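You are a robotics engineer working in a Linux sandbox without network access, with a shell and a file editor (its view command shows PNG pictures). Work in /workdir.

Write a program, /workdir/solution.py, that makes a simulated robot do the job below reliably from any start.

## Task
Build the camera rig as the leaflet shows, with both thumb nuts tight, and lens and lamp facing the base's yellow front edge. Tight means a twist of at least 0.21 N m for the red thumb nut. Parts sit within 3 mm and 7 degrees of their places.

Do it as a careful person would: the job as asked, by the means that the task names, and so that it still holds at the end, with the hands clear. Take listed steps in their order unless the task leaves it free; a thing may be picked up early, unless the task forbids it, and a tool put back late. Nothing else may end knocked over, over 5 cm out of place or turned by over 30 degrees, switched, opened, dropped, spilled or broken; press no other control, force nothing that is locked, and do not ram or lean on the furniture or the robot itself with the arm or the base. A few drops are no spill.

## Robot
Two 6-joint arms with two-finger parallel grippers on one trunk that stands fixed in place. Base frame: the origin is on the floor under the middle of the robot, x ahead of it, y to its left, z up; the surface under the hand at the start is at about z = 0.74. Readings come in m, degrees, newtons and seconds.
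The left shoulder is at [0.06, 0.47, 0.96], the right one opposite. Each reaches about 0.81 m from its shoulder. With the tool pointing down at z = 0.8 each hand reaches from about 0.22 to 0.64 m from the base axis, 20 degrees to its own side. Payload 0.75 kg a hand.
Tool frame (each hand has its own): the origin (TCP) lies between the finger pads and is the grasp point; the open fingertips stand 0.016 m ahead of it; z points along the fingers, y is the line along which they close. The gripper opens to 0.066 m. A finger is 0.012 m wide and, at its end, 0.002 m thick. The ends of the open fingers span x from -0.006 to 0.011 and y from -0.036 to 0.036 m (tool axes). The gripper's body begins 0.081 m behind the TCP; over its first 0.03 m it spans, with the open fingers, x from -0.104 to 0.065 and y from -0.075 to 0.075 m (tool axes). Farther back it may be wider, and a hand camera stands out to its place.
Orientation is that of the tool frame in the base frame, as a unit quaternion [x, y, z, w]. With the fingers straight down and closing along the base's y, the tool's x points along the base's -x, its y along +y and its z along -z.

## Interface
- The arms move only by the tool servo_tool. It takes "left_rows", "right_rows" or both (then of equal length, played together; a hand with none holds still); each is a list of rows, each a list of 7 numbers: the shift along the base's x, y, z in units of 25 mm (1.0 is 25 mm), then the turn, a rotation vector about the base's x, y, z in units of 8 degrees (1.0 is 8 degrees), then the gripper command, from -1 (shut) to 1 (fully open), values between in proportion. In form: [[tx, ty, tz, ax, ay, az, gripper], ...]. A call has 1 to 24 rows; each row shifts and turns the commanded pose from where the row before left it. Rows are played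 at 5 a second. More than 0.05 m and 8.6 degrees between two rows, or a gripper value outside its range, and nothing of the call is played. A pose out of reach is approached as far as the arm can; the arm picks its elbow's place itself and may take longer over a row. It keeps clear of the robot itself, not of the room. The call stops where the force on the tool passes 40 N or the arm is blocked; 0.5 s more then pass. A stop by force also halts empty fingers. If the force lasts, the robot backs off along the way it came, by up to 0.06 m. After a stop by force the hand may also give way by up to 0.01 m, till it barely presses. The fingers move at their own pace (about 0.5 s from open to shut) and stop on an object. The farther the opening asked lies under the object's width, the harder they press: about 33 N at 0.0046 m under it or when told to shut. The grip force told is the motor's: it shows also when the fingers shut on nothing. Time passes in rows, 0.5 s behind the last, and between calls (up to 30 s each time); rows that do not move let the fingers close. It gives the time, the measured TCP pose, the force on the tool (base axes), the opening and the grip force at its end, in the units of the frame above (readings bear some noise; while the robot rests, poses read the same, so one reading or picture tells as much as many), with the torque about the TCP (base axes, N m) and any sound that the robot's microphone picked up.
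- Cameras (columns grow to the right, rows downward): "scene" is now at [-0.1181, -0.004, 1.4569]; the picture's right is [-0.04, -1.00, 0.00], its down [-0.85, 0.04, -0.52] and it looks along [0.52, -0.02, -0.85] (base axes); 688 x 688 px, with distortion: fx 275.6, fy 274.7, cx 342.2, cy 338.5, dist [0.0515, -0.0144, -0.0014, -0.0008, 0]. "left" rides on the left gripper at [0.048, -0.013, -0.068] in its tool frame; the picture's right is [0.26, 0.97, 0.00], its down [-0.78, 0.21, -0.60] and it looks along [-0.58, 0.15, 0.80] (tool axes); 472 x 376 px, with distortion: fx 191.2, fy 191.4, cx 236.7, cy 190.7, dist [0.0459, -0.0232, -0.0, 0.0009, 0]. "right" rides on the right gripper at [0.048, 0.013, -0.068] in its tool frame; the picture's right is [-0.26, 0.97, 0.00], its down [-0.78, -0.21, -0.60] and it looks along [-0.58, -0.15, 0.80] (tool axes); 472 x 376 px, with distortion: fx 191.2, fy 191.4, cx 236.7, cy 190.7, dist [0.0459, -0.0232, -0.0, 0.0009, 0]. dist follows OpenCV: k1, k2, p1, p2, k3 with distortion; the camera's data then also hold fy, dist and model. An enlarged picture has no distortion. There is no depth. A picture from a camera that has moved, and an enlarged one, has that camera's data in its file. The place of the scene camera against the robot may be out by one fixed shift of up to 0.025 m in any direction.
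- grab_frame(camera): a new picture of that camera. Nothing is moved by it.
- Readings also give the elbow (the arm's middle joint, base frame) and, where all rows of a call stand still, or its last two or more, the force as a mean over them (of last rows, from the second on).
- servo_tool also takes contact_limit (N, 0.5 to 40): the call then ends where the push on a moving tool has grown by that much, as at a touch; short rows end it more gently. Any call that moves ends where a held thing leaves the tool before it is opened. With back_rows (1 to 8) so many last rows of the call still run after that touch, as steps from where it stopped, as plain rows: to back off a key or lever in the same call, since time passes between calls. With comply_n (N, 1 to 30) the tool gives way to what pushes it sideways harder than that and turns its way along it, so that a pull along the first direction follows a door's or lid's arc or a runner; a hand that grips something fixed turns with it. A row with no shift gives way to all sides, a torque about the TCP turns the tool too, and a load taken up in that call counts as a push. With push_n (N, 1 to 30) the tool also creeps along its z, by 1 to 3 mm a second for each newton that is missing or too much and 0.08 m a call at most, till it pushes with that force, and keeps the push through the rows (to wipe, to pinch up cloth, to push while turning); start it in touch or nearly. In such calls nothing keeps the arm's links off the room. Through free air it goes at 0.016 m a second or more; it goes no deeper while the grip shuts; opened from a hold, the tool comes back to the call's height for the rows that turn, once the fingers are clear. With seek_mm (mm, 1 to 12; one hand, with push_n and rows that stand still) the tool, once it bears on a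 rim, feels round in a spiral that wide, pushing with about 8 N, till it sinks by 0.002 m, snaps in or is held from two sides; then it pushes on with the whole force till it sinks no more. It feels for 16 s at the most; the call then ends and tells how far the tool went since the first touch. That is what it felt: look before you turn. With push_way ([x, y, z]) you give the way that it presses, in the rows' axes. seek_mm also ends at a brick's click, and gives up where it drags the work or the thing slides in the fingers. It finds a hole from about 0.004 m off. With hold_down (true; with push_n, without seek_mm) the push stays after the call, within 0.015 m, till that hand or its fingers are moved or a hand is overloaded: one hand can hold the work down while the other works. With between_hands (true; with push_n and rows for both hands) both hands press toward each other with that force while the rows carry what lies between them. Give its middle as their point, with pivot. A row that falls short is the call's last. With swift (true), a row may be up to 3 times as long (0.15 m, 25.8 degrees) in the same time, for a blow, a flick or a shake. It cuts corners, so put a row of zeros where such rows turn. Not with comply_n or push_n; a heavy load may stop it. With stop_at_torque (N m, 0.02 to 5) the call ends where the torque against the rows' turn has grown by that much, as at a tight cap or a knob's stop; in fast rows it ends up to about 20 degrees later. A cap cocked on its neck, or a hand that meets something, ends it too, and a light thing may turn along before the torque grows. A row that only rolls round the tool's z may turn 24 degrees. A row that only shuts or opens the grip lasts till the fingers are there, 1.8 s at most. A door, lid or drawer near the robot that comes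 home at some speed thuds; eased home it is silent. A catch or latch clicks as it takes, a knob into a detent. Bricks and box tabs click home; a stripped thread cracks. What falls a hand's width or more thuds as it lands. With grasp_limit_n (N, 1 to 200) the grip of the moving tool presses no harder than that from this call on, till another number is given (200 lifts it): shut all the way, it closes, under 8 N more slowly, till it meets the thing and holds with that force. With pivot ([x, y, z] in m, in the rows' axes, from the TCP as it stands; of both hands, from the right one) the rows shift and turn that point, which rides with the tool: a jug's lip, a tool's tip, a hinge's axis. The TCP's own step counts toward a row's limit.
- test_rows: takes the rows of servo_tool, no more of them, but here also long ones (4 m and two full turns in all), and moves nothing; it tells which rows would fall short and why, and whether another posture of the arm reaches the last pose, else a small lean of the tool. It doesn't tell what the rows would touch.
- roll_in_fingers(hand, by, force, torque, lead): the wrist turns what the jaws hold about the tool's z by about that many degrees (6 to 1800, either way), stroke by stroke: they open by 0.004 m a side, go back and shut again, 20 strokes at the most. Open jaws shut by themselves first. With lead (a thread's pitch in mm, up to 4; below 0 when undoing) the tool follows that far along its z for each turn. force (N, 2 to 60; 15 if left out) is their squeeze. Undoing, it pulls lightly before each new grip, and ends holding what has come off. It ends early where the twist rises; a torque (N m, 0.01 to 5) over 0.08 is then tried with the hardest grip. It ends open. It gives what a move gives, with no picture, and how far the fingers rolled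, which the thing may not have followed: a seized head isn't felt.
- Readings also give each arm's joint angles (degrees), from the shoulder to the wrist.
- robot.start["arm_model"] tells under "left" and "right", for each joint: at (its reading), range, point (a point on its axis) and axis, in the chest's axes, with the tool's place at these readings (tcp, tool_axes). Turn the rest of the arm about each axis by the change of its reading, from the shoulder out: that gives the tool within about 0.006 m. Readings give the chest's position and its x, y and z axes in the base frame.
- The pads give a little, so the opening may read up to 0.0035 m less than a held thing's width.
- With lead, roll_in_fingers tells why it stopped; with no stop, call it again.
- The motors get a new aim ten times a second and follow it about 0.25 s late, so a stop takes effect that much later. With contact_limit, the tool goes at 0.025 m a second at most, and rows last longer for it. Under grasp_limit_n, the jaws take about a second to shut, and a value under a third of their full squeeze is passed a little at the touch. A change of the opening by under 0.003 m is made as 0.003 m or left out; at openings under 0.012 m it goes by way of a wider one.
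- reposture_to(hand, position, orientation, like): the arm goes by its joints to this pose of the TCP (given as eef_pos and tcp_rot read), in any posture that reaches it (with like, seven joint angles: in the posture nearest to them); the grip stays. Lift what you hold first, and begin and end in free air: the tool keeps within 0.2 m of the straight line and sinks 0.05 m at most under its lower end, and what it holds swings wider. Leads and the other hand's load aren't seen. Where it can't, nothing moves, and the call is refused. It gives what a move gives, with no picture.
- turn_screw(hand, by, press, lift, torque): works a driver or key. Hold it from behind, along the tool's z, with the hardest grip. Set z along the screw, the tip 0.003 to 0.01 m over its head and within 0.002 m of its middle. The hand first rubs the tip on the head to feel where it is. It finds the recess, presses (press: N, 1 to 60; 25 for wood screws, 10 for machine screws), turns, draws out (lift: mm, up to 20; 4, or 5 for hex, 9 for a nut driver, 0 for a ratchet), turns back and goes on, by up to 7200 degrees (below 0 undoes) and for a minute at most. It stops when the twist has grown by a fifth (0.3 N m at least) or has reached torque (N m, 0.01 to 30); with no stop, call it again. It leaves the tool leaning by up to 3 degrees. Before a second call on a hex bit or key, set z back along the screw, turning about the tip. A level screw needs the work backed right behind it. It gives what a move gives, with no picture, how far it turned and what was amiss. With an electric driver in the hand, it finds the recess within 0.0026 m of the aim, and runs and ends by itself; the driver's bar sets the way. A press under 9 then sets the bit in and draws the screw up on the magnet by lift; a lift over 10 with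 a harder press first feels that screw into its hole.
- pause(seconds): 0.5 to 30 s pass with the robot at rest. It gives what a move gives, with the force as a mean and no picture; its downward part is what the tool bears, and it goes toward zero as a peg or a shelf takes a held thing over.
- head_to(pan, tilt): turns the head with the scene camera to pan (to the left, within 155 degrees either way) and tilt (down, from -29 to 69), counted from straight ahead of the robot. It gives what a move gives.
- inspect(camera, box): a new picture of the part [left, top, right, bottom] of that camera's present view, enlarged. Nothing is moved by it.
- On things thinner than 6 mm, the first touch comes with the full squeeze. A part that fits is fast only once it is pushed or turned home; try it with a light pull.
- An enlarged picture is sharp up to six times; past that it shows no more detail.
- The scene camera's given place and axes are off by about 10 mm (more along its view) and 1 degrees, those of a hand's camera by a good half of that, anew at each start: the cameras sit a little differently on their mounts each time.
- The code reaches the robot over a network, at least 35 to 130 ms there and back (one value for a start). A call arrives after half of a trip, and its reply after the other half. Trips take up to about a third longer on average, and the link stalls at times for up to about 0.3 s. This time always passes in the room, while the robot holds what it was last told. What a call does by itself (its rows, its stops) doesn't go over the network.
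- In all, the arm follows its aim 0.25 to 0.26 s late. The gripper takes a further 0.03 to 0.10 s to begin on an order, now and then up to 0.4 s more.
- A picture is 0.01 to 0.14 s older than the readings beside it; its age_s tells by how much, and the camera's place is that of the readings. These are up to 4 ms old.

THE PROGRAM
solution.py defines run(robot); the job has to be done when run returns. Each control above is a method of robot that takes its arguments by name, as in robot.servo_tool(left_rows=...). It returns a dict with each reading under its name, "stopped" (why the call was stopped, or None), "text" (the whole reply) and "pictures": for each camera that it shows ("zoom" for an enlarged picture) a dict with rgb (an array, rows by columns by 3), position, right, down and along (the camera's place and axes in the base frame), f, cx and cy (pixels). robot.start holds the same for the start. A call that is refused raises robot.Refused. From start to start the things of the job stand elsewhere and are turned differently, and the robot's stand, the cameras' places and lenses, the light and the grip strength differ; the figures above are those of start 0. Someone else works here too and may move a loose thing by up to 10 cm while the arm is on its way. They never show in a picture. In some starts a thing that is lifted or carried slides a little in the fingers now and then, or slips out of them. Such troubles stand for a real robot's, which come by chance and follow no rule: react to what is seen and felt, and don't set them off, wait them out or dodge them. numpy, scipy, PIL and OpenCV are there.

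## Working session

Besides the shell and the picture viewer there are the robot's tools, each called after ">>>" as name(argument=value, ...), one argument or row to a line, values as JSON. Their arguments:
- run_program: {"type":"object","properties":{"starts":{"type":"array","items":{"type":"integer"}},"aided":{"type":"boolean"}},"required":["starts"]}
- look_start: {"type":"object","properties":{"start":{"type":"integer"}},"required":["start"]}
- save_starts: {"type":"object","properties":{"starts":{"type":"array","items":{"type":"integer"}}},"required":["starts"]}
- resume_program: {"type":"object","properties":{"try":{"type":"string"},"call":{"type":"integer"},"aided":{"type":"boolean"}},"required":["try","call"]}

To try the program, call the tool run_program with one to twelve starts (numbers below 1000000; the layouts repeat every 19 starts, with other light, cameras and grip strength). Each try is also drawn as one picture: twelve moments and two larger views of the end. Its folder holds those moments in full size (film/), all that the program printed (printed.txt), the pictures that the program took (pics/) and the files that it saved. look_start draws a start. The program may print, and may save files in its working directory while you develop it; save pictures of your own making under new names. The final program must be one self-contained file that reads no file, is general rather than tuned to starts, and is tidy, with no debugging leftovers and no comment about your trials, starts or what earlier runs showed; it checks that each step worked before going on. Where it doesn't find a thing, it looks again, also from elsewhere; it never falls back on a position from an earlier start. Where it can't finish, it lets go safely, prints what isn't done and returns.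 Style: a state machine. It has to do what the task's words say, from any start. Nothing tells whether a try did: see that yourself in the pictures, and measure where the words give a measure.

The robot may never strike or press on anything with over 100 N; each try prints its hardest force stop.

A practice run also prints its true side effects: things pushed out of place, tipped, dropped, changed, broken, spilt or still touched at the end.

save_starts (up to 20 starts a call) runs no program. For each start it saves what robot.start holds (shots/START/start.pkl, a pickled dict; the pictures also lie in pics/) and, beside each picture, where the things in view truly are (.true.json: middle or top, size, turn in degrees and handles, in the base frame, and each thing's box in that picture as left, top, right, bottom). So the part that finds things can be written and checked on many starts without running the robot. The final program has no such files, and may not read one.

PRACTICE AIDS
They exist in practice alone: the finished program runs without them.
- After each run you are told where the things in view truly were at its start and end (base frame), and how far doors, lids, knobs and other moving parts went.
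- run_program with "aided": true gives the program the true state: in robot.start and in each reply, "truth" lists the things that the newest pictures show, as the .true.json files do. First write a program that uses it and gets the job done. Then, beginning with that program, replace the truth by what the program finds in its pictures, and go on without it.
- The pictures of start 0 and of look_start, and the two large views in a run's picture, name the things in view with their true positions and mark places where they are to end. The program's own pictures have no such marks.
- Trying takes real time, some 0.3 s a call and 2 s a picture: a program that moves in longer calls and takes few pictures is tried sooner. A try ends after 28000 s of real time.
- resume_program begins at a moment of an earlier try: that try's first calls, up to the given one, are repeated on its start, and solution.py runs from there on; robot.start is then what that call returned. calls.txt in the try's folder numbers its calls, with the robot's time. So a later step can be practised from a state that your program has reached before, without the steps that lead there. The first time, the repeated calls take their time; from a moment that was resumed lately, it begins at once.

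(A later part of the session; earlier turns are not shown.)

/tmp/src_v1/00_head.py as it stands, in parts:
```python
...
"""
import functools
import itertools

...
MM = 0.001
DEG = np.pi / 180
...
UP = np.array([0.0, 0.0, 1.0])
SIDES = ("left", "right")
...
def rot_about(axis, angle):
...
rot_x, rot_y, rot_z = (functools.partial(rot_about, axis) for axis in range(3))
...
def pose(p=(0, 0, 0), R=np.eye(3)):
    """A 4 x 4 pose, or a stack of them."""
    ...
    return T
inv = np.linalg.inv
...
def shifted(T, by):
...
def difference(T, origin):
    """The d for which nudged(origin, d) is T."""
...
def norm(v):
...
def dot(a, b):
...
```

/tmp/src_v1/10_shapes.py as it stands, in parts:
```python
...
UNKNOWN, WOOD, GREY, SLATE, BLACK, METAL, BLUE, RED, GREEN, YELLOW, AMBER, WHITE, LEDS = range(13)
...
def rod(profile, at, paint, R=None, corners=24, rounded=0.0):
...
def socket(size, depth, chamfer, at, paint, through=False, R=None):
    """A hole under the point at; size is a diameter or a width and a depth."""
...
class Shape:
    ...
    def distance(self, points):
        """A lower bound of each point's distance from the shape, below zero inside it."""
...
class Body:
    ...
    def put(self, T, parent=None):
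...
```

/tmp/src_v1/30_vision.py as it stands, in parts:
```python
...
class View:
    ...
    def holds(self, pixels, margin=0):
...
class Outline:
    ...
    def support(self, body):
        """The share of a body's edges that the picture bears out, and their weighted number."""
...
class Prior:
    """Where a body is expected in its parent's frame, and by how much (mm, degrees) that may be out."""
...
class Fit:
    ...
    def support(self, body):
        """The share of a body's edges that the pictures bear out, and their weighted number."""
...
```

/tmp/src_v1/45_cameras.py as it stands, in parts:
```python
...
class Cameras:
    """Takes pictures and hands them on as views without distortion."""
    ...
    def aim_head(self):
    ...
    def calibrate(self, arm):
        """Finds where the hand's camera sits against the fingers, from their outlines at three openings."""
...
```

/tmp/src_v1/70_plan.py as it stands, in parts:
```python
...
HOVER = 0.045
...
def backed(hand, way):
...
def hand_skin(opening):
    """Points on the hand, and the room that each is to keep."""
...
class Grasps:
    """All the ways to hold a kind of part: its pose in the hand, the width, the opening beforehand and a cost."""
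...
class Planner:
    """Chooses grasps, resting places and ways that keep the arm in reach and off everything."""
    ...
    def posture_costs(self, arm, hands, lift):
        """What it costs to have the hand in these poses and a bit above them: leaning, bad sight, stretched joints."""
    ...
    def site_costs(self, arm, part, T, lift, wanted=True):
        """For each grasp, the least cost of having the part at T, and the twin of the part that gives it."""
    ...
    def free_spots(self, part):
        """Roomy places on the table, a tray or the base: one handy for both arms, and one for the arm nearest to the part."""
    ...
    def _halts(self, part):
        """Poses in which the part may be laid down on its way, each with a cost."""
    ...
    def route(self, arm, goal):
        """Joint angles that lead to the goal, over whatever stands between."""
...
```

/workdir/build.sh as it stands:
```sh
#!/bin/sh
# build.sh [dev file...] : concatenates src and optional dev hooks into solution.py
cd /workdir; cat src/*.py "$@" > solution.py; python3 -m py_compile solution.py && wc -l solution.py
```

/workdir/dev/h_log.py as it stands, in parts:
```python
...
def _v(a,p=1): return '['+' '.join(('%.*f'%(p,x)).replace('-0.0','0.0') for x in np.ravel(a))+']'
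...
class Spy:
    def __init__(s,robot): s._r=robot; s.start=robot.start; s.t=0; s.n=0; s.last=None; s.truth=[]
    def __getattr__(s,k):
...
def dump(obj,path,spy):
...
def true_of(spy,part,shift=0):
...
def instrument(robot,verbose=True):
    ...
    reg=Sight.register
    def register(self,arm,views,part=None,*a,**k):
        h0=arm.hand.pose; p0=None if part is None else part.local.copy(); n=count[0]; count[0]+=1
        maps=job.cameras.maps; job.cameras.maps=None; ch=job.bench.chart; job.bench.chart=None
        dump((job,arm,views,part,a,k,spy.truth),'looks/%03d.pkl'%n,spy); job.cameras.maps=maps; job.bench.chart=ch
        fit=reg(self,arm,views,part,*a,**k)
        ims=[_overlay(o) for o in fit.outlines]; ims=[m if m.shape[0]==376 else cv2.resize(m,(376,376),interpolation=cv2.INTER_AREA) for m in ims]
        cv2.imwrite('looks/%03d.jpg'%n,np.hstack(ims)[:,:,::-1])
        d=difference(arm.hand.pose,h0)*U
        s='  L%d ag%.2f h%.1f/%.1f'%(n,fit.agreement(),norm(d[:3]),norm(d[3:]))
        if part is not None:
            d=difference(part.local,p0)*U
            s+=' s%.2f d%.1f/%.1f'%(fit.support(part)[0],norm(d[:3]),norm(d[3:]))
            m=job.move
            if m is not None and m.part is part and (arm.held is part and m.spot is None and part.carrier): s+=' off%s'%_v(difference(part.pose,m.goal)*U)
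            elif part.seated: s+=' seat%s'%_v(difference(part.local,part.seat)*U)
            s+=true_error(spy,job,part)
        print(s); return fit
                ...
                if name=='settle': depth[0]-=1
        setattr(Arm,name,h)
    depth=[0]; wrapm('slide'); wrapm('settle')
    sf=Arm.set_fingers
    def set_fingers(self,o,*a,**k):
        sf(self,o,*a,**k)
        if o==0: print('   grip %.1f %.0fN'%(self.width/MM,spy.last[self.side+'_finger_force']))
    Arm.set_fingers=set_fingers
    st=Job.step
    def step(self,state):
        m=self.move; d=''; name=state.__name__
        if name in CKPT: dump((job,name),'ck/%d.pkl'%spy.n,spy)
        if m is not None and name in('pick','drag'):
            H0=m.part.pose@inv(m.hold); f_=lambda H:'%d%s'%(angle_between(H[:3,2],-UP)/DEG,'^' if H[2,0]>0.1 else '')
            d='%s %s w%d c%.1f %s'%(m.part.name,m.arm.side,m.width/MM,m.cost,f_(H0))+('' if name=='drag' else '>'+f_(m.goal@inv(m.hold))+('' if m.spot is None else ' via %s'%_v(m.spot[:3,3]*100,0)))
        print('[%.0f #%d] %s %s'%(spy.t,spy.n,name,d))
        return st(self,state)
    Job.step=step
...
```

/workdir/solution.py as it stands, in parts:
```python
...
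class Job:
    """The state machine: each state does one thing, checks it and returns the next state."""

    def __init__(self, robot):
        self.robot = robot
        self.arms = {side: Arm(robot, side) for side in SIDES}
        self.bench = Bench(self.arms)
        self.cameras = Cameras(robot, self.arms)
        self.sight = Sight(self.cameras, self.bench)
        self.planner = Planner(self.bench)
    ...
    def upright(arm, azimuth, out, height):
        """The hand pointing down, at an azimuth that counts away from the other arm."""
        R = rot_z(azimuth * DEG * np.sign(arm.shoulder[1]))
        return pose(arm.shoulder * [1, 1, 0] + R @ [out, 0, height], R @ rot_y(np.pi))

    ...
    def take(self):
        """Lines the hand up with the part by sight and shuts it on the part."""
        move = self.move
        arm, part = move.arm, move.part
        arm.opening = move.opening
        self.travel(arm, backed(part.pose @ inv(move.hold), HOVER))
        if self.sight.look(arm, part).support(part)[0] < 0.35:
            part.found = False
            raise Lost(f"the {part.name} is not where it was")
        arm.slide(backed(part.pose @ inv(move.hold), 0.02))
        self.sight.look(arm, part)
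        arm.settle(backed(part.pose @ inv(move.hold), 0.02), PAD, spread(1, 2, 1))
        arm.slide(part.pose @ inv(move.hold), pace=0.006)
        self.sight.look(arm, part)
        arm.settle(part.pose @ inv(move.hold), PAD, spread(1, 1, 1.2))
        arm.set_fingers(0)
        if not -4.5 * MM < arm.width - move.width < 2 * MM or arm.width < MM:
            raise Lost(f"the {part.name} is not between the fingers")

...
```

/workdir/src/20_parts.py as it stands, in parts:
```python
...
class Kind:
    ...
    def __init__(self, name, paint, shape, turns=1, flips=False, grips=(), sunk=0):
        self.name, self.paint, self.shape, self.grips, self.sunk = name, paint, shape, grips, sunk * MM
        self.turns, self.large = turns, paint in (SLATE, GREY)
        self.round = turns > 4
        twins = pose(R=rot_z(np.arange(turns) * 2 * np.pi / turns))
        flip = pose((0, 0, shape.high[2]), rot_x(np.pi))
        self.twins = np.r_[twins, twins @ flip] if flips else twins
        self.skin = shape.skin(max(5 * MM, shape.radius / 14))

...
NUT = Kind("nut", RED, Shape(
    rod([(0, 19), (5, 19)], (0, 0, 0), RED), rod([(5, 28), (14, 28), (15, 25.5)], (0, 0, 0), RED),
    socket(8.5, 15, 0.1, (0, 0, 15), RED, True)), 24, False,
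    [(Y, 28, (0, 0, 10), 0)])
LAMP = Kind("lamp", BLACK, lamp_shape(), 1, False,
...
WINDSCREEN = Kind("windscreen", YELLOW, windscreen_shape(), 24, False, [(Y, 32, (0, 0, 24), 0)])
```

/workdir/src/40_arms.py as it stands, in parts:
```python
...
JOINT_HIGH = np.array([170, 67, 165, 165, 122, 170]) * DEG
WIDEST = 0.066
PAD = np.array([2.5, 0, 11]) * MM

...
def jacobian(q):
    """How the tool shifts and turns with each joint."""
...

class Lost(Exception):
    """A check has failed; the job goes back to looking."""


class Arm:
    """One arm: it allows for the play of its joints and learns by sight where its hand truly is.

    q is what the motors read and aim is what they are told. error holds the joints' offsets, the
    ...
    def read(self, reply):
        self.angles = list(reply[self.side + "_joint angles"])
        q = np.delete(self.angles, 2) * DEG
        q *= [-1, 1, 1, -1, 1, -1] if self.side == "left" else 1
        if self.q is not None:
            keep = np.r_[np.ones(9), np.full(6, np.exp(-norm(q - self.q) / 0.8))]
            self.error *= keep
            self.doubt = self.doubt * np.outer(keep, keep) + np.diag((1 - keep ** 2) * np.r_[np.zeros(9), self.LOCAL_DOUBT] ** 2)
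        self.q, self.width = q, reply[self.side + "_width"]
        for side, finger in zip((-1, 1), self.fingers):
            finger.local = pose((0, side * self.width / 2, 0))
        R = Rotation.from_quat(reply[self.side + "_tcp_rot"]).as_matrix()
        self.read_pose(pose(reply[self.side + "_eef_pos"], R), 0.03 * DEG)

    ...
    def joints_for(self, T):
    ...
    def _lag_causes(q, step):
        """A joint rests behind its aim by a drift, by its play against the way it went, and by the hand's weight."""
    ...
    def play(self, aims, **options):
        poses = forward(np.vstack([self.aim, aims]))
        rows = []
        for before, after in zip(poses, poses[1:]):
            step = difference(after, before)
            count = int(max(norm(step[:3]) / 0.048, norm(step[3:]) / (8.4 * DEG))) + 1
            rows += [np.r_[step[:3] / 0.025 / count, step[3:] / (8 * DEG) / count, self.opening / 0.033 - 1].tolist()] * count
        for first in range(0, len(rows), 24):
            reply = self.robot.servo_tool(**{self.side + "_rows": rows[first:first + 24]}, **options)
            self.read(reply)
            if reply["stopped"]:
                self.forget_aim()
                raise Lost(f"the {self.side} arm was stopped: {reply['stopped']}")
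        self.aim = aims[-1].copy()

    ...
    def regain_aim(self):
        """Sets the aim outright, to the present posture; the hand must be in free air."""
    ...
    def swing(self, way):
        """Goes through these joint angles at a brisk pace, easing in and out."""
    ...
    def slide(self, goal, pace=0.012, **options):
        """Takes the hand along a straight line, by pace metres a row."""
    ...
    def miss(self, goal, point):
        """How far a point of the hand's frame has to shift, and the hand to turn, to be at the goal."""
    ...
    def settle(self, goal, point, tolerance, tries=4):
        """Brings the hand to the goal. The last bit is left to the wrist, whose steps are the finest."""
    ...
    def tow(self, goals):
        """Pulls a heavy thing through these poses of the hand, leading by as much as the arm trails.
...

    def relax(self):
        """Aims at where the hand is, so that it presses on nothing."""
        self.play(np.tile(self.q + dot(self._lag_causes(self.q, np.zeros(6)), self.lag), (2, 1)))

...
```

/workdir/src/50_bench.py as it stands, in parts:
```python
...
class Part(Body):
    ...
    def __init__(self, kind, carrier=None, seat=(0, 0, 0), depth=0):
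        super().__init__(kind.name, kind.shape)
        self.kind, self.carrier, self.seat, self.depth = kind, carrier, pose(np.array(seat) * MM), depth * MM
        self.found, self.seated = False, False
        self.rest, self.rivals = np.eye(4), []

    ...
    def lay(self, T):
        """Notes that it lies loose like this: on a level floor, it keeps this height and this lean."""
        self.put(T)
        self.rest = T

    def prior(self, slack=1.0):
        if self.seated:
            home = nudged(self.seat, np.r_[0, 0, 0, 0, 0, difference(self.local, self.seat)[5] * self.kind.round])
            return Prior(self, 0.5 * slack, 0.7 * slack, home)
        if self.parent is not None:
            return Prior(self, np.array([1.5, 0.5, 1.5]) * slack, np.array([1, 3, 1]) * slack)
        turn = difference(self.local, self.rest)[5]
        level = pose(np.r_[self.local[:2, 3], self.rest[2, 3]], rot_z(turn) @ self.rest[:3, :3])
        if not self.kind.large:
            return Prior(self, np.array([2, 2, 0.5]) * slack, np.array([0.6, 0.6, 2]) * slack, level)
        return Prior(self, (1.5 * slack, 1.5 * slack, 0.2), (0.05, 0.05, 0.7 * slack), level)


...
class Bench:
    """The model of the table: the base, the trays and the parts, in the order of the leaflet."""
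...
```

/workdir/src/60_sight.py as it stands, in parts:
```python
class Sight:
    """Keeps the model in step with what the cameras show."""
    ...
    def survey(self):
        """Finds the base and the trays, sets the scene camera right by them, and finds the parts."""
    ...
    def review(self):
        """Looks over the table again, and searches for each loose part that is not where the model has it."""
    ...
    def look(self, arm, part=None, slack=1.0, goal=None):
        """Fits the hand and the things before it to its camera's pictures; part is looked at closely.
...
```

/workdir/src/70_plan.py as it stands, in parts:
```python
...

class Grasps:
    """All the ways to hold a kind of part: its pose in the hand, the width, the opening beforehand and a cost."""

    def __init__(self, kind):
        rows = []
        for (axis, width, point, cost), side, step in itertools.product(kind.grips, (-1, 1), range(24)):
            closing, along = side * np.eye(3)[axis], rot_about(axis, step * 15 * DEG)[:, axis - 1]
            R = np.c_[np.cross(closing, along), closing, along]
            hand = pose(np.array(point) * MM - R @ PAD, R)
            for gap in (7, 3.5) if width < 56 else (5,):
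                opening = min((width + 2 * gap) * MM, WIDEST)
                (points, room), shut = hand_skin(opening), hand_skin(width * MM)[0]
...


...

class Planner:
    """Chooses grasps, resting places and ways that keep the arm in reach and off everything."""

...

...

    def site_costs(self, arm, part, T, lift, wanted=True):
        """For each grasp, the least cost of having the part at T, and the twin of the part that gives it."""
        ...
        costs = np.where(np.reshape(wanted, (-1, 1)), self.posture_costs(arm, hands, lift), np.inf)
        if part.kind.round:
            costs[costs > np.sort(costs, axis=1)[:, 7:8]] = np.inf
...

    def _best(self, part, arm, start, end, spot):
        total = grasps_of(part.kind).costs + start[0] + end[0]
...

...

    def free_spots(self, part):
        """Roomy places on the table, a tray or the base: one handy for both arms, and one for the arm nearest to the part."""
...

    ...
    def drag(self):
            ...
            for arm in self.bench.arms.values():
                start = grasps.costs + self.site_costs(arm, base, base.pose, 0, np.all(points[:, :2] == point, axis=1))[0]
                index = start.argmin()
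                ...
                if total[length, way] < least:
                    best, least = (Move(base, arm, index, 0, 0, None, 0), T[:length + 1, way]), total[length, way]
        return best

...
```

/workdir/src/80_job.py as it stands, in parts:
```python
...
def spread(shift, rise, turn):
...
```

```bash
cd /workdir && cat > dev/h_e2.py <<'E'
def main(spy,job,state):
    arm,part=job.move.arm,job.move.part; self=job
    def show(tag):
        spy.grab_frame(camera=arm.side); t=true_of(spy,part,getattr(spy,'shift',0)); print(tag,spy.t,'nut',t['centre'],t['yaw'],t['tilt'],'hand',_v(difference(arm.hand.pose,h0)[:3]/MM),'w%.1f'%(arm.width/MM),spy.last[arm.side+'_wrist_force'],spy.last[arm.side+'_wrist_torque'],'q5 %.1f aim %.1f'%(arm.q[5]/DEG,arm.aim[5]/DEG))
    h0=arm.hand.pose
    def roll(to,step=8,**k):
        n=int(abs(to-arm.aim[5])/(step*DEG))+1; aims=np.tile(arm.aim,(n,1)); aims[:,5]=np.linspace(arm.aim[5],to,n+1)[1:]
        arm.play(aims,**k)
    roll(165*DEG); show('first')
    part.put(part.pose,part.carrier); part.seated=True; arm.held=None
    for k in range(10):
        arm.set_fingers(0.044); arm.relax(); roll(-150*DEG)
        part.seat=pose([0,0,part.local[2,3]])
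        self.sight.look(arm,part,slack=3)
        yaw=np.arctan2(arm.hand.pose[1,1],arm.hand.pose[0,1])-np.pi/2
        goal=pose(part.pose[:3,3]+[0,0,0.010+PAD[2]],rot_z(yaw)@rot_y(np.pi))
        arm.settle(goal,PAD*[0,0,1],spread(0.6,1,0.7))
        arm.set_fingers(0); show('grip')
        try: roll(165*DEG,stop_at_torque=0.2)
        except Lost:
            show('stop'); break
        show('end')
    dump((job,'choose'),'ck/%d.pkl'%spy.n,spy); print('ck',spy.n)
    for k in range(8):
        roll(arm.aim[5]+3*DEG); show('more')
        if abs(spy.last[arm.side+'_wrist_torque'][2])>0.5: break
E
echo "014_start31 266" > dev/resume.txt; ./build.sh dev/h_log.py dev/h_e2.py; sed -n '264,268p' runs/014_start31/calls.txt
```

```text
1878 solution.py
264 304.5 s grab_frame
265 304.6 s inspect
266 304.7 s inspect
267 304.9 s grab_frame
268 365.8 s roll_in_fingers
```

>>> resume_program(
  try="014_start31",
  call=266,
  aided=true,
)

```text
start 31: the program ran to its end; ended at 306 s after 3 calls; force stops 0; side effects: rg nut1 is still touched; picture: runs/015_start31/film.png
truly, at the start (base frame, m): camera rig base middle [0.496, -0.014, 0.755], turned -97.0 degrees; square post middle [0.55, 0.322, 0.798], turned -83.0 degrees; square post middle [0.559, 0.252, 0.798], turned -83.0 degrees; blue cross bar middle [0.452, 0.385, 0.767], turned 7.0 degrees; camera cradle middle [0.621, -0.145, 0.758], turned -76.0 degrees; small camera middle [0.491, -0.242, 0.783], turned -70.0 degrees; small video lamp middle [0.471, 0.312, 0.783], turned -83.0 degrees; amber lamp filter middle [0.479, 0.247, 0.775], turned -83.0 degrees; stick microphone middle [0.601, -0.475, 0.751], turned -5.0 degrees; yellow windscreen middle [0.495, -0.36, 0.78], turned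 -90.0 degrees; green battery pack middle [0.41, -0.3, 0.772], turned -102.0 degrees; red thumb nut middle [0.386, 0.301, 0.767], turned -83.0 degrees; red thumb nut middle [0.395, 0.234, 0.767], turned -83.0 degrees; first gear tray middle [0.461, 0.31, 0.75], turned -83.0 degrees; second gear tray middle [0.49, -0.3, 0.75], turned -90.0 degrees
truly, at the end (base frame, m): camera rig base middle [0.326, 0.017, 0.755], turned -87.0 degrees; square post middle [0.353, 0.079, 0.805], turned 92.0 degrees; square post middle [0.359, -0.044, 0.804], turned -177.0 degrees; blue cross bar middle [0.356, 0.018, 0.842], turned -87.0 degrees; camera cradle middle [0.621, -0.145, 0.758], turned -76.0 degrees; small camera middle [0.491, -0.242, 0.783], turned -70.0 degrees; small video lamp middle [0.471, 0.312, 0.783], turned -83.0 degrees; amber lamp filter middle [0.479, 0.247, 0.775], turned -83.0 degrees; stick microphone middle [0.601, -0.475, 0.751], turned -5.0 degrees; yellow windscreen middle [0.495, -0.36, 0.78], turned -90.0 degrees; green battery pack middle [0.294, 0.016, 0.773], turned 92.0 degrees; red thumb nut middle [0.386, 0.301, 0.767], turned -83.0 degrees; red thumb nut middle [0.353, 0.079, 0.864], turned 144.0 degrees; first gear tray middle [0.461, 0.311, 0.75], turned -83.0 degrees; second gear tray middle [0.49, -0.3, 0.75], turned -90.0 degrees; camera rig leaflet middle [0.792, 0.036, 0.873], turned -82.0 degrees
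```

```bash
cd /workdir && cut -c1-220 runs/015_start31/out.txt
```

```text
ow
    spy.grab_frame(camera=arm.side); t=true_of(spy,part,getattr(spy,'shift',0)); print(tag,spy.t,'nut',t['centre'],t['yaw'],t['tilt'],'hand',_v(difference(arm.hand.pose,h0)[:3]/MM),'w%.1f'%(arm.width/MM),spy.last[arm.sid
                                       ~~~~~~~^^^^^^^^^^^^^^^^^^^^^^^^^^^^^^^^^
  File "solution.py", line 1768, in true_of
    return min(c,key=lambda t:norm(np.array(t['centre'])-part.centre-shift)) if c else None
           ~~~^^^^^^^^^^^^^^^^^^^^^^^^^^^^^^^^^^^^^^^^^^^^^^^^^^^^^^^^^^^^^^
  File "solution.py", line 1768, in <lambda>
    return min(c,key=lambda t:norm(np.array(t['centre'])-part.centre-shift)) if c else None
                                   ~~~~~~~~~~~~~~~~~~~~~~~~~~~~~~~~~^~~~~~
TypeError: unsupported operand type(s) for -: 'float' and 'function'

VERDICT base [0.326, 0.017, 0.755] -87.0 | batt[-0.7 0.0 24.0] y179 t0 | post[1.5 0.2 0.5] y179 t1 | post[0.6 -0.2 -0.5] y-90 t0 | bar[0.6 0.0 0.0] y0 t0
END t=306 calls=269 cpu=1
```

```bash
cd /workdir && sed -i 's/s.last=None; s.truth=\[\]/s.last=None; s.truth=[]; s.shift=0/' dev/h_log.py && ./build.sh dev/h_log.py dev/h_e2.py
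```

```text
1878 solution.py
```

>>> resume_program(
  try="014_start31",
  call=266,
  aided=true,
)

```text
start 31: the program ran to its end; ended at 488 s after 104 calls; force stops 0; side effects: rg nut1 is still touched; picture: runs/016_start31/film.png
truly, at the start (base frame, m): camera rig base middle [0.496, -0.014, 0.755], turned -97.0 degrees; square post middle [0.55, 0.322, 0.798], turned -83.0 degrees; square post middle [0.559, 0.252, 0.798], turned -83.0 degrees; blue cross bar middle [0.452, 0.385, 0.767], turned 7.0 degrees; camera cradle middle [0.621, -0.145, 0.758], turned -76.0 degrees; small camera middle [0.491, -0.242, 0.783], turned -70.0 degrees; small video lamp middle [0.471, 0.312, 0.783], turned -83.0 degrees; amber lamp filter middle [0.479, 0.247, 0.775], turned -83.0 degrees; stick microphone middle [0.601, -0.475, 0.751], turned -5.0 degrees; yellow windscreen middle [0.495, -0.36, 0.78], turned -90.0 degrees; green battery pack middle [0.41, -0.3, 0.772], turned -102.0 degrees; red thumb nut middle [0.386, 0.301, 0.767], turned -83.0 degrees; red thumb nut middle [0.395, 0.234, 0.767], turned -83.0 degrees; first gear tray middle [0.461, 0.31, 0.75], turned -83.0 degrees; second gear tray middle [0.49, -0.3, 0.75], turned -90.0 degrees
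truly, at the end (base frame, m): camera rig base middle [0.326, 0.017, 0.755], turned -87.0 degrees; square post middle [0.353, 0.081, 0.805], turned 89.0 degrees; square post middle [0.357, -0.043, 0.805], turned -177.0 degrees; blue cross bar middle [0.354, 0.019, 0.842], turned -89.0 degrees; camera cradle middle [0.621, -0.145, 0.758], turned -76.0 degrees; small camera middle [0.491, -0.242, 0.783], turned -70.0 degrees; small video lamp middle [0.471, 0.312, 0.783], turned -83.0 degrees; amber lamp filter middle [0.479, 0.247, 0.775], turned -83.0 degrees; stick microphone middle [0.601, -0.475, 0.751], turned -5.0 degrees; yellow windscreen middle [0.495, -0.36, 0.78], turned -90.0 degrees; green battery pack middle [0.294, 0.016, 0.773], turned 92.0 degrees; red thumb nut middle [0.386, 0.301, 0.767], turned -83.0 degrees; red thumb nut middle [0.353, 0.081, 0.857], turned 153.0 degrees; first gear tray middle [0.461, 0.311, 0.75], turned -83.0 degrees; second gear tray middle [0.49, -0.3, 0.75], turned -90.0 degrees; camera rig leaflet middle [0.792, 0.036, 0.873], turned -82.0 degrees
```

```bash
cd /workdir && cut -c1-200 runs/016_start31/out.txt
```

```text
first 306.1 nut [0.353, 0.079, 0.864] 145.0 1 hand [-0.2 0.4 -0.5] w27.4 [0.7, -0.4, 8.6] [0.01, 0.03, 0.11] q5 164.3 aim 165.0
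  L0 ag0.57 h1.4/0.5 s0.51 d1.3/0.4 seat[1.1 -0.3 -0.4 0.5 -0.3 -43.5] E[-1 -1 -0] t0
   settle [0.6 0.2 -0.3]/0.3
   grip 27.4 28N
grip 322.2 nut [0.353, 0.08, 0.864] 145.0 0 hand [1.4 -0.5 0.0] w27.4 [-4.5, 4.9, -0.5] [-0.06, -0.13, 0.06] q5 -149.3 aim -148.7
end 331.5 nut [0.352, 0.082, 0.863] -158.0 1 hand [2.7 0.5 0.1] w25.8 [-1.9, 2.7, -0.7] [0.08, 0.08, 0.08] q5 164.3 aim 165.0
  L1 ag0.58 h0.9/0.2 s0.55 d1.6/1.0 seat[0.3 -0.2 -1.3 1.5 -0.2 -43.6] E[-1 1 -1] t0
   settle [-0.1 0.3 0.0]/0.2
   grip 25.8 28N
grip 346.7 nut [0.353, 0.081, 0.863] -157.0 0 hand [1.4 1.2 -1.6] w25.8 [2.1, -1.9, -0.5] [-0.09, -0.1, 0.06] q5 -150.2 aim -149.6
end 355.9 nut [0.353, 0.082, 0.863] -110.0 1 hand [1.7 2.9 -0.6] w25.5 [2.5, -2.6, -0.4] [0.02, -0.13, 0.1] q5 164.1 aim 165.0
  L2 ag0.59 h0.7/0.3 s0.54 d1.4/0.6 seat[-0.4 -1.1 -0.8 1.7 -0.7 -43.7] E[-2 -0 -1] t0
   settle [0.6 -0.6 0.6]/0.2
   grip 25.5 28N
grip 370.2 nut [0.353, 0.08, 0.862] -109.0 0 hand [1.5 0.8 -3.5] w25.5 [-4.4, 4.9, 0.5] [0.1, 0.02, 0.01] q5 -149.4 aim -149.0
end 379.4 nut [0.354, 0.08, 0.861] -62.0 1 hand [3.2 1.1 -3.6] w25.5 [-3.4, 3.6, -1.0] [0.01, 0.03, 0.07] q5 163.9 aim 165.0
  L3 ag0.61 h0.2/0.1 s0.54 d0.5/0.2 seat[0.0 -1.1 -0.4 1.9 -0.7 -43.7] E[-2 -0 0] t0
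   settle [0.4 0.1 0.2]/0.4
   grip 25.5 28N
grip 394.6 nut [0.352, 0.08, 0.861] -62.0 0 hand [1.0 0.0 -2.9] w25.5 [1.9, -1.3, 0.3] [-0.08, -0.16, 0.06] q5 -149.6 aim -149.2
end 403.8 nut [0.352, 0.083, 0.861] -17.0 1 hand [1.7 2.7 -2.5] w25.5 [1.6, 0.6, -0.1] [0.06, -0.2, 0.1] q5 164.1 aim 165.0
  L4 ag0.59 h0.9/0.3 s0.54 d1.7/0.7 seat[-0.8 -1.5 -1.4 2.3 -1.0 -43.2] E[-1 -1 -0] t0
   settle [0.6 0.2 0.1]/0.6
   grip 25.8 28N
grip 421.0 nut [0.352, 0.081, 0.86] -16.0 0 hand [1.3 0.6 -4.8] w25.8 [-4.4, 6.0, 0.2] [-0.05, 0.03, -0.04] q5 -149.5 aim -149.1
end 431.4 nut [0.354, 0.081, 0.859] 29.0 1 hand [3.4 1.3 -5.0] w25.5 [-1.2, 0.3, -0.4] [0.1, 0.07, 0.09] q5 164.2 aim 165.0
  L5 ag0.60 h0.1/0.1 s0.55 d0.4/0.5 seat[-0.6 -1.6 -0.4 2.8 -0.9 -43.4] E[-1 -1 1] t0
   settle [0.0 0.4 0.7]/0.3
   grip 25.8 28N
grip 447.6 nut [0.353, 0.08, 0.858] 30.0 0 hand [1.7 0.2 -5.7] w25.8 [2.2, -3.2, 1.3] [0.01, 0.05, 0.03] q5 -150.6 aim -150.0
end 456.8 nut [0.353, 0.081, 0.858] 74.0 1 hand [1.9 1.5 -6.0] w25.5 [0.6, 0.2, -0.8] [0.02, -0.18, 0.14] q5 164.3 aim 165.0
  L6 ag0.60 h0.8/0.3 s0.54 d3.1/1.5 seat[0.5 0.2 -2.2 1.3 -0.8 -43.6] E[-1 -0 0] t0
   settle [-0.7 -0.2 -1.3]/0.1
   grip 25.8 28N
grip 473.9 nut [0.353, 0.08, 0.857] 74.0 1 hand [2.5 -0.1 -5.6] w25.8 [0.8, 0.4, 0.0] [-0.18, -0.13, -0.02] q5 -149.3 aim -149.3
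   !! servo_tool stopped in row 12 (left hand): the torque grew by the amount asked; the commanded pose is now the measured one []
stop 485.0 nut [0.353, 0.081, 0.857] 159.0 0 hand [2.4 2.0 -5.9] w25.8 [0.8, -1.6, -1.6] [-0.02, -0.02, -0.06] q5 125.5 aim 125.8
ck 363
more 485.9 nut [0.353, 0.081, 0.857] 157.0 0 hand [2.3 1.7 -6.0] w25.8 [1.3, -3.2, 0.1] [0.12, 0.06, 0.27] q5 127.6 aim 128.8
more 486.8 nut [0.353, 0.081, 0.857] 155.0 0 hand [2.3 1.6 -6.0] w25.8 [-1.2, -1.9, -0.2] [0.14, 0.0, 0.47] q5 130.0 aim 131.8
more 487.6 nut [0.353, 0.081, 0.857] 153.0 0 hand [2.3 1.6 -6.0] w25.8 [-1.5, 0.1, -1.1] [0.11, -0.02, 0.51] q5 133.0 aim 134.8
VERDICT base [0.326, 0.017, 0.755] -87.0 | batt[-0.7 0.0 24.0] y179 t0 | post[-0.5 0.3 0.5] y176 t0 | post[-0.5 -2.2 0.5] y-90 t2 | bar[-0.5 -1.9 0.0] y-2 t0 | nut[-0.5 0.3 -2.6] y-120 t0
END t=488 calls=370 cpu=2
```

```bash
cd /workdir
python3 - <<'E'
p='src/20_parts.py'; s=open(p).read()
s=s.replace('''rod([(5, 28), (14, 28), (15, 25.5)], (0, 0, 0), RED),
    socket(8.5, 15, 0.1, (0, 0, 15), RED, True)), 24, False,
    [(Y, 28, (0, 0, 10), 0)])''','''rod([(5, 27.5), (14, 27.5), (15, 25.5)], (0, 0, 0), RED, corners=8),
    socket(8.5, 15, 0.1, (0, 0, 15), RED, True)), 8, False,
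    [(Y, 26.4, (2.5, 0, 10), 0)])''')
s=s.replace("self.round = turns > 4","self.round = turns > 4")
open(p,'w').write(s)

p='src/50_bench.py'; s=open(p).read()
old=s[s.index("    def prior(self, slack=1.0):"):s.index("        if self.parent is not None:")]
new='''    def relabel(self, twin):
        """Takes the part to lie in a pose that looks the same."""
        self.local, self.rest, self.rivals = self.local @ twin, self.rest @ twin, []

    def astray(self):
        """How far it is from its seat: the shift and the turn, without the spin of a round part."""
        home = self.home
        if self.kind.round:
            return np.r_[self.pose[:3, 3] - home[:3, 3], np.cross(home[:3, 2], self.pose[:3, 2])]
        return difference(self.pose, home)

    def prior(self, slack=1.0):
        if self.seated:
            spin = np.arctan2(self.local[1, 0], self.local[0, 0]) * self.kind.round
            home = pose(self.seat[:3, 3] + self.proud * UP, rot_z(spin))
            return Prior(self, 0.5 * slack, np.array([0.7, 0.7, 5 if self.kind.round else 0.7]) * slack, home)
'''
s=s.replace(old,new)
s=s.replace("        self.found, self.seated = False, False\n","        self.found, self.seated, self.proud, self.attempts = False, False, 0.0, 0\n")
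s=s.replace('''        self.put(T)
        self.rest = T
''','''        self.put(T)
        self.rest, self.seated = T, False
''')
open(p,'w').write(s)

p='src/40_arms.py'; s=open(p).read()
s=s.replace('''class Lost(Exception):
    """A check has failed; the job goes back to looking."""
''','''class Lost(Exception):
    """A check has failed; the job goes back to looking."""


class Stopped(Lost):
    """The robot has ended a move by itself."""
''')
s=s.replace('''raise Lost(f"the {self.side} arm was stopped''','''raise Stopped(f"the {self.side} arm was stopped''')
s=s.replace("            except Lost:\n                return\n","            except Stopped:\n                return\n")
s=s.replace('''WIDEST = 0.066
''','''STIFFNESS = np.array([50, 150, 100, 15, 30, 15])
WIDEST = 0.066
''')
s=s.replace('''        self.q, self.width = q, reply[self.side + "_width"]
''','''        self.q, self.width, self.torque = q, reply[self.side + "_width"], np.array(reply[self.side + "_wrist_torque"])
''')
old=s[s.index("    def relax(self):"):s.index("    def set_fingers(")]
new='''    def press(self, force, point):
        """Aims so that a point of the hand pushes straight down with this force; at zero, the arm is relaxed."""
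        load = -force * np.r_[UP, np.cross(self.hand.pose[:3, :3] @ point, UP)]
        aim = self.q + dot(self._lag_causes(self.q, np.zeros(6)), self.lag) + load @ jacobian(self.q) / STIFFNESS
        self.play(np.linspace(self.aim, aim, 4)[[1, 2, 3, 3]])

    def roll(self, angle, **options):
        """Turns the last joint alone, to this angle."""
        count = int(abs(angle - self.aim[5]) / (8 * DEG)) + 1
        self.play(np.linspace(self.aim, np.r_[self.aim[:5], angle], count + 1)[1:], **options)

'''
s=s.replace(old,new)
open(p,'w').write(s)

p='src/70_plan.py'; s=open(p).read()
old=s[s.index("class Grasps:"):s.index("class Planner:")]
new='''Grasps = collections.namedtuple("Grasps", "holds widths openings costs")


@functools.cache
def grasps_of(kind):
    """All the ways to hold a kind of part: its pose in the hand, the width, the opening beforehand and a cost."""
    rows = []
    for (axis, width, point, cost), side, step in itertools.product(kind.grips, (-1, 1), range(24)):
        closing, along = side * np.eye(3)[axis], rot_about(axis, step * 15 * DEG)[:, axis - 1]
        R = np.c_[np.cross(closing, along), closing, along]
        hand = pose(np.array(point) * MM - R @ PAD, R)
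        for gap in (7, 3.5) if width < 56 else (5,):
            opening = min((width + 2 * gap) * MM, WIDEST)
            (points, room), shut = hand_skin(opening), hand_skin(width * MM)[0]
            if kind.shape.distance(carry(hand, shut)).min() > -0.8 * MM and all(
                    (kind.shape.distance(carry(backed(hand, way), points)) > 0.6 * room).all() for way in (0, 0.015, 0.03)):
                rows.append((inv(hand), width * MM, opening, cost + 0.1 * (7 - gap)))
    return Grasps(*map(np.array, zip(*rows)))


class Move:
    """One pick and set-down: the arm, the part's pose in its hand, and the spot that it goes to (None is its seat)."""

    def __init__(self, part, arm, grasps, index, twin=0, goal_twin=0, spot=None, cost=0):
        self.part, self.arm, self.spot, self.cost = part, arm, spot, cost
        self.hold = grasps.holds[index] @ inv(part.kind.twins[goal_twin])
        self.twin = part.kind.twins[twin] @ inv(part.kind.twins[goal_twin])
        self.width, self.opening = grasps.widths[index], grasps.openings[index]

    @property
    def grip(self):
        return self.part.pose @ inv(self.hold)

    @property
    def goal(self):
        return self.part.home if self.spot is None else self.spot

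    def over_goal(self, height):
        """The hand's pose that has the held part so high over its goal."""
        return shifted(self.goal, height * UP) @ inv(self.part.local)


'''
s=s.replace(old,new)
old=s[s.index("    def site_costs("):s.index("        if part.kind.round:")]
new='''    def site_costs(self, arm, part, grasps, T, lift, wanted=True):
        """For each grasp, the least cost of having the part at T, and the twin of the part that gives it."""
        hands = T @ part.kind.twins @ inv(grasps.holds)[:, None]
        costs = np.where(np.reshape(wanted, (-1, 1)), self.posture_costs(arm, hands, lift), np.inf)
'''
s=s.replace(old,new)
old=s[s.index("    def _best("):s.index("    def free_spots(")]
new='''    def seat_costs(self, arm, part, grasps):
        """As site_costs, for the seat. A nut has to lie on the axis about which the hand rolls."""
        on_axis = (grasps.holds[:, 2, 2] < -0.995) & (norm(grasps.holds[:, :2, 3]) < 2.5 * MM)
        return self.site_costs(arm, part, grasps, part.home, part.depth + 0.012, on_axis | (part.kind is not NUT))

    @staticmethod
    def _best(part, arm, grasps, start, end, spot):
        total = grasps.costs + start[0] + end[0]
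        index = total.argmin()
        return Move(part, arm, grasps, index, start[1][index], end[1][index], spot, total[index])

    def move_for(self, part):
        """The next move for a part: straight to its seat, or else to a place from which it can get there."""
        arms, grasps = list(self.bench.arms.values()), grasps_of(part.kind)
        picks = {arm: self.site_costs(arm, part, grasps, part.pose, HOVER) for arm in arms}
        places = {arm: self.seat_costs(arm, part, grasps) for arm in arms}
        best = min((self._best(part, arm, grasps, picks[arm], places[arm], None) for arm in arms), key=lambda move: move.cost)
        if best.cost > 5:
            least = best.cost
            for spot, cost in self._halts(part):
                there = {arm: self.site_costs(arm, part, grasps, spot, HOVER, np.isfinite(picks[arm][0]) | np.isfinite(places[arm][0]))
                         for arm in arms}
                first = min((self._best(part, arm, grasps, picks[arm], there[arm], spot) for arm in arms), key=lambda move: move.cost)
                cost += 2.5 + first.cost + min(self._best(part, arm, grasps, there[arm], places[arm], None).cost for arm in arms)
                if cost < least:
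                    best, least = first, cost
        if not np.isfinite(best.cost):
            raise Lost(f"no way to take the {part.name} to its place")
        return best

    def move_on(self, move, to_seat):
        """A new move for a part that is in the hand: to its seat if that is wanted and can be done, else to a free place."""
        part, arm = move.part, move.arm
        grasps, here = Grasps(*np.array([part.local])[None], *np.array([[move.width], [move.opening], [0]])), np.zeros((2, 1), int)
        moves = [self._best(part, arm, grasps, here, self.seat_costs(arm, part, grasps), None)]
        if not to_seat or not np.isfinite(moves[0].cost):
            moves = [self._best(part, arm, grasps, here, np.add(*[self.site_costs(arm, part, grasps, spot, HOVER)], 0), spot) for spot, cost in self._halts(part)]
        return min(moves, key=lambda move: move.cost)

'''
new=new.replace('''        grasps, here = Grasps(*np.array([part.local])[None], *np.array([[move.width], [move.opening], [0]])), np.zeros((2, 1), int)
        moves = [self._best(part, arm, grasps, here, self.seat_costs(arm, part, grasps), None)]
        if not to_seat or not np.isfinite(moves[0].cost):
            moves = [self._best(part, arm, grasps, here, np.add(*[self.site_costs(arm, part, grasps, spot, HOVER)], 0), spot) for spot, cost in self._halts(part)]
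        return min(moves, key=lambda move: move.cost)
''','''        grasps = Grasps(*(np.array([value]) for value in (part.local, move.width, move.opening, 0)))
        best = self._best(part, arm, grasps, (0, [0]), self.seat_costs(arm, part, grasps), None)
        if not to_seat or not np.isfinite(best.cost):
            best = min((self._best(part, arm, grasps, (cost, [0]), self.site_costs(arm, part, grasps, spot, HOVER), spot)
                        for spot, cost in self._halts(part)), key=lambda move: move.cost, default=None)
        if best is None or not np.isfinite(best.cost):
            raise Lost(f"no place to set the {part.name} down")
        return best
''')
s=s.replace(old,new)
s=s.replace("self.site_costs(arm, base, base.pose, 0,","self.site_costs(arm, base, grasps, base.pose, 0,").replace("Move(base, arm, index, 0, 0, None, 0)","Move(base, arm, grasps, index)")
open(p,'w').write(s)
p='src/00_head.py'; s=open(p).read()
s=s.replace("import functools\n","import collections\nimport functools\n")
open(p,'w').write(s)

p='src/60_sight.py'; s=open(p).read()
s=s.replace('''    def register(self''','''    def confirm(self, arm, part, slack=1.0, goal=None):
        """Looks as look does, and makes sure that the part shows where the model has it."""
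        if self.look(arm, part, slack, goal).support(part)[0] < 0.33:
            raise Lost(f"the {part.name} is not where it should be")

    def register(self''')
open(p,'w').write(s)
E
cat > src/80_job.py <<'E'


# ---------------------------------------------------------------- the job

PITCH, TIGHT, ROLL_FRICTION = 1.25 * MM, 0.3, 0.1
STROKE = np.array([-150, 165]) * DEG


def spread(shift, rise, turn):
    return np.r_[np.array([shift, shift, rise]) * MM, np.full(3, turn * DEG)]


def upright(arm, azimuth, out, height):
    """The hand pointing down, at an azimuth that counts away from the other arm."""
    R = rot_z(azimuth * DEG * np.sign(arm.shoulder[1]))
    return pose(arm.shoulder * [1, 1, 0] + R @ [out, 0, height], R @ rot_y(np.pi))


class Job:
    """The state machine: each state does one thing, checks it and returns the next state."""

    def __init__(self, robot):
        self.robot = robot
        self.arms = {side: Arm(robot, side) for side in SIDES}
        self.bench = Bench(self.arms)
        self.cameras = Cameras(robot, self.arms)
        self.sight = Sight(self.cameras, self.bench)
        self.planner = Planner(self.bench)
        self.move, self.way = None, None
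        self.drags = self.troubles = self.tries = 0

    def run(self):
        state = self.prepare
        while state:
            state = self.step(state)

    def step(self, state):
        try:
            return state()
        except (Lost, self.robot.Refused) as trouble:
            print(trouble)
            self.troubles += 1
            return self.recover if self.troubles < 8 else None

    # Small steps that the states share

    def travel(self, arm, goal):
        for other in self.arms.values():
            if other is not arm:
                self.park(other)
        arm.swing(self.planner.route(arm, goal))

    def park(self, arm):
        goal = upright(arm, 40, 0.28, 1.08)
        if norm(arm.hand.pose[:3, 3] - goal[:3, 3]) > 0.05:
            arm.swing(self.planner.route(arm, goal))
        if not arm.aim_known:
            arm.regain_aim()

    def begin(self, move):
        self.move, self.tries = move, 0
        move.part.relabel(move.twin)

    def take(self):
        """Lines the hand up with the part by sight and shuts it on the part."""
        move = self.move
        arm, part = move.arm, move.part
        arm.opening = move.opening
        self.travel(arm, backed(move.grip, HOVER))
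        self.sight.confirm(arm, part)
        arm.slide(backed(move.grip, 0.02))
        self.sight.confirm(arm, part)
        arm.settle(backed(move.grip, 0.02), PAD, spread(1, 2, 1))
        arm.slide(move.grip, pace=0.006)
        self.sight.look(arm, part)
        arm.settle(move.grip, PAD, spread(1, 1, 1.2))
        self.shut()

    def shut(self):
        move = self.move
        move.arm.set_fingers(move.width - 4 * MM if move.part.kind is WINDSCREEN else 0)
        if not self.holding():
            raise Lost(f"the {move.part.name} is not between the fingers")

    def holding(self):
        width = self.move.arm.width
        return width > MM and -5 * MM < width - self.move.width < 2.5 * MM

    def open_up(self):
        arm = self.move.arm
        arm.press(0, PAD)
        arm.set_fingers(self.move.opening)
        arm.held = None

    def let_go(self):
        self.open_up()
        self.move.arm.slide(backed(self.move.arm.hand.pose, HOVER), pace=0.008)

    def line_up(self, height, offset=0):
        """Brings the held part over its goal, looking after each step."""
        move, tolerance = self.move, spread(0.6, 1.5, 0.8)
        for _ in range(4):
            self.sight.confirm(move.arm, move.part, goal=move.goal)
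            goal, foot = shifted(move.over_goal(height), offset), move.part.local[:3, 3]
            if np.all(np.abs(move.arm.miss(goal, foot)) < tolerance):
                return
            move.arm.settle(goal, foot, tolerance)

    # States

    def prepare(self):
        for arm in self.arms.values():
            arm.regain_aim()
            self.cameras.calibrate(arm)
            arm.swing([arm.joints_for(upright(arm, 40, 0.28, 1.08))])
        self.cameras.aim_head()
        self.sight.survey()
        for arm in self.arms.values():
            for azimuth, out, height, roll in ((-35, 0.4, 1.0, 0), (-30, 0.44, 0.97, 70), (-45, 0.46, 0.97, -70)):
                self.travel(arm, upright(arm, azimuth, out, height) @ pose(R=rot_z(roll * DEG)))
                self.sight.look(arm)
        return self.choose

    def choose(self):
        """Takes up the first step of the leaflet that is not done; the base is first pulled within reach."""
        plan = self.planner.drag() if self.drags < 4 and not any(part.seated for part in self.bench.parts) else None
        if plan:
            self.move, self.way = plan
            self.drags += 1
            return self.drag
        for part in self.bench.parts:
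            if not part.seated:
                if not part.found:
                    raise Lost(f"the {part.name} is not in sight")
                self.begin(self.planner.move_for(part))
                return self.pick
        return self.finish

    def drag(self):
        arm, base = self.move.arm, self.bench.base
        self.take()
        hold = inv(arm.hand.pose) @ base.pose
        arm.tow(base.pose @ inv(self.way[0]) @ self.way @ inv(hold))
        base.put(arm.hand.pose @ hold)
        self.let_go()
        self.sight.confirm(arm, base, slack=8)
        return self.choose

    def pick(self):
        move = self.move
        arm, part = move.arm, move.part
        self.take()
        part.put(part.pose, arm.hand)
        part.local[1, 3] -= carry(part.local @ inv(move.hold), PAD)[1]
        arm.held = part
        arm.slide(shifted(arm.hand.pose, HOVER * UP), pace=0.007)
        self.sight.confirm(arm, part, slack=2)
        return self.carry

    def carry(self):
        move = self.move
        arm, part = move.arm, move.part
        if part.kind is NUT and move.spot is None:
            part.seat = part.seat @ pose(R=rot_z(arm.joints_for(move.over_goal(0))[5] - STROKE[0]))
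        self.travel(arm, move.over_goal(0.025 if move.spot is not None else part.depth + 0.018))
        self.sight.confirm(arm, part, goal=move.goal)
        return self.insert if move.spot is None else self.lay_down

    def lay_down(self):
        move = self.move
        arm, part = move.arm, move.part
        arm.slide(move.over_goal(0.005), pace=0.006)
        self.line_up(0.005)
        arm.slide(move.over_goal(-0.003), pace=0.002, touching=True)
        part.lay(shifted(move.goal, (part.pose[:3, 3] - move.goal[:3, 3]) * [1, 1, 0]))
        self.let_go()
        self.sight.confirm(arm, part, slack=2)
        return self.choose

    def insert(self):
        """Sets the part into the mouth of its seat. Where it meets the rim, it is lifted and tried a little aside."""
        move = self.move
        arm, part = move.arm, move.part
        if self.tries > 7:
            raise Lost(f"the {part.name} does not go in")
        offset = rot_z(self.tries * 2.4)[:, 0] * 0.7 * MM * np.sqrt(max(self.tries - 1, 0))
        self.tries += 1
        arm.slide(shifted(move.over_goal(part.depth + 0.004), offset), pace=0.006)
        self.line_up(part.depth + 0.004, offset)
        arm.slide(shifted(move.over_goal(part.depth - 0.008), offset), pace=0.003, touching=True)
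        if part.kind is NUT:
            return self.start_thread
        return self.push_home if part.astray()[2] < part.depth - 3 * MM else self.insert

    def push_home(self):
        move = self.move
        arm, part = move.arm, move.part
        arm.slide(move.over_goal(-0.004), pace=0.004, touching=True)
        for force in (8, 14, 20, 26):
            self.sight.confirm(arm, part, goal=move.goal)
            if part.astray()[2] < 1.2 * MM:
                break
            arm.press(force, part.local[:3, 3])
        part.put(part.pose, part.carrier)
        part.seated = True
        self.let_go()
        return self.verify

    def verify(self):
        arm, part = self.move.arm, self.move.part
        self.sight.confirm(arm, part, slack=4, goal=part.home)
        astray = part.astray()
        if norm(astray[:3]) > 2.8 * MM or norm(astray[3:]) > 6 * DEG:
            part.lay(part.pose)
            raise Lost(f"the {part.name} does not sit in its place")
        return self.choose

    def start_thread(self):
        move = self.move
        arm, nut = move.arm, move.part
        arm.roll(STROKE[1])
        self.sight.confirm(arm, nut, goal=move.goal)
        astray = nut.astray()
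        if astray[2] > nut.depth - MM or norm(astray[:2]) > 2 * MM:
            arm.slide(shifted(arm.hand.pose, 0.008 * UP))
            arm.roll(STROKE[0])
            return self.insert
        nut.put(nut.pose, nut.carrier)
        nut.seated, nut.proud, self.tries = True, astray[2], 0
        return self.screw

    def screw(self):
        """One stroke on the nut: the open hand winds back, is centred by sight, grips and turns."""
        move = self.move
        arm, nut = move.arm, move.part
        self.tries += 1
        if self.tries > 14:
            raise Lost("the nut does not get tight")
        self.open_up()
        arm.roll(STROKE[0])
        self.sight.confirm(arm, nut, slack=2)
        turn = difference(arm.hand.pose, move.grip)[5]
        nut.relabel(pose(R=rot_z(np.round(turn / (45 * DEG)) * 45 * DEG)))
        arm.settle(pose(nut.pose[:3, 3], rot_z(np.arctan2(nut.pose[1, 0], nut.pose[0, 0]))) @ inv(move.hold), PAD, spread(0.7, 1, 1))
        self.shut()
        before = arm.q[5]
        try:
            arm.roll(STROKE[1], stop_at_torque=0.15)
            state = self.screw
        except Stopped:
            state = self.tighten
        nut.local = nut.local @ pose(R=rot_z(before - arm.q[5]))
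        nut.proud = max(nut.proud - PITCH * (arm.q[5] - before) / (2 * np.pi), 0)
        nut.local[2, 3] = nut.seat[2, 3] + nut.proud
        return state

    def tighten(self):
        """Turns on in small steps till the nut bears the full twist."""
        arm, nut = self.move.arm, self.move.part
        before = arm.q[5]
        while arm.torque[2] < TIGHT + ROLL_FRICTION and arm.aim[5] < min(before + 40 * DEG, STROKE[1] + 4 * DEG):
            arm.roll(arm.aim[5] + 1.5 * DEG)
        nut.local = nut.local @ pose(R=rot_z(before - arm.q[5]))
        if arm.torque[2] < TIGHT + ROLL_FRICTION:
            return self.screw
        nut.proud = 0
        self.let_go()
        return self.verify

    def recover(self):
        """Clears the hands and looks over the table again."""
        for arm in self.arms.values():
            if arm.held:
                arm.held.lay(arm.held.pose)
                arm.held.found, arm.held = False, None
            arm.set_fingers(arm.width + 0.01)
            self.park(arm)
        self.sight.review()
        return self.choose

    def finish(self):
        for arm in self.arms.values():
            self.park(arm)


def run(robot):
    Job(robot).run()
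E
python3 - <<'E'
p='/workdir/dev/h_log.py'; s=open(p).read()
s=s.replace("if m is not None and m.part is part and (arm.held is part and m.spot is None and part.carrier): s+=' off%s'%_v(difference(part.pose,m.goal)*U)\n            elif part.seated: s+=' seat%s'%_v(difference(part.local,part.seat)*U)",
"if part.carrier and part.carrier.found and norm(part.astray()[:3])<0.07: d=part.astray()*U; s+=' off%s/%.1f'%(_v(d[:3]),norm(d[3:]))")
s=s.replace("H0=m.part.pose@inv(m.hold);","H0=m.grip;")
s=s.replace("    st=Job.step\n","""    pl=Arm.play; LOG=open('plays.txt','w',buffering=1)
    def play(self,aims,**k):
        pl(self,aims,**k); r=spy.last; LOG.write(' '.join('%.5f'%x for x in np.r_[self.side=='left',self.aim,self.q,r[self.side+'_wrist_force'],r[self.side+'_wrist_torque']])+'\\n')
    Arm.play=play
    pr=Arm.press
    def press(self,f,p):
        h=self.hand.pose; pr(self,f,p)
        if f: print('   press %d moved%s F%s'%(f,_v(difference(self.hand.pose,h)[:3]/MM),_v(spy.last[self.side+'_wrist_force'],0)))
    Arm.press=press
    ro=Arm.roll
    def roll(self,a,**k):
        small=abs(a-self.aim[5])<3*DEG; ro(self,a,**k)
        if small: print('   roll %.1f T%.2f'%(self.q[5]/DEG,self.torque[2]))
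    Arm.roll=roll
    st=Job.step
""")
s=s.replace("if o==0: print","if o<self.width or o==0: print")
open(p,'w').write(s)
E
rm dev/resume.txt; ./build.sh dev/h_log.py
```

```text
2023 solution.py
```

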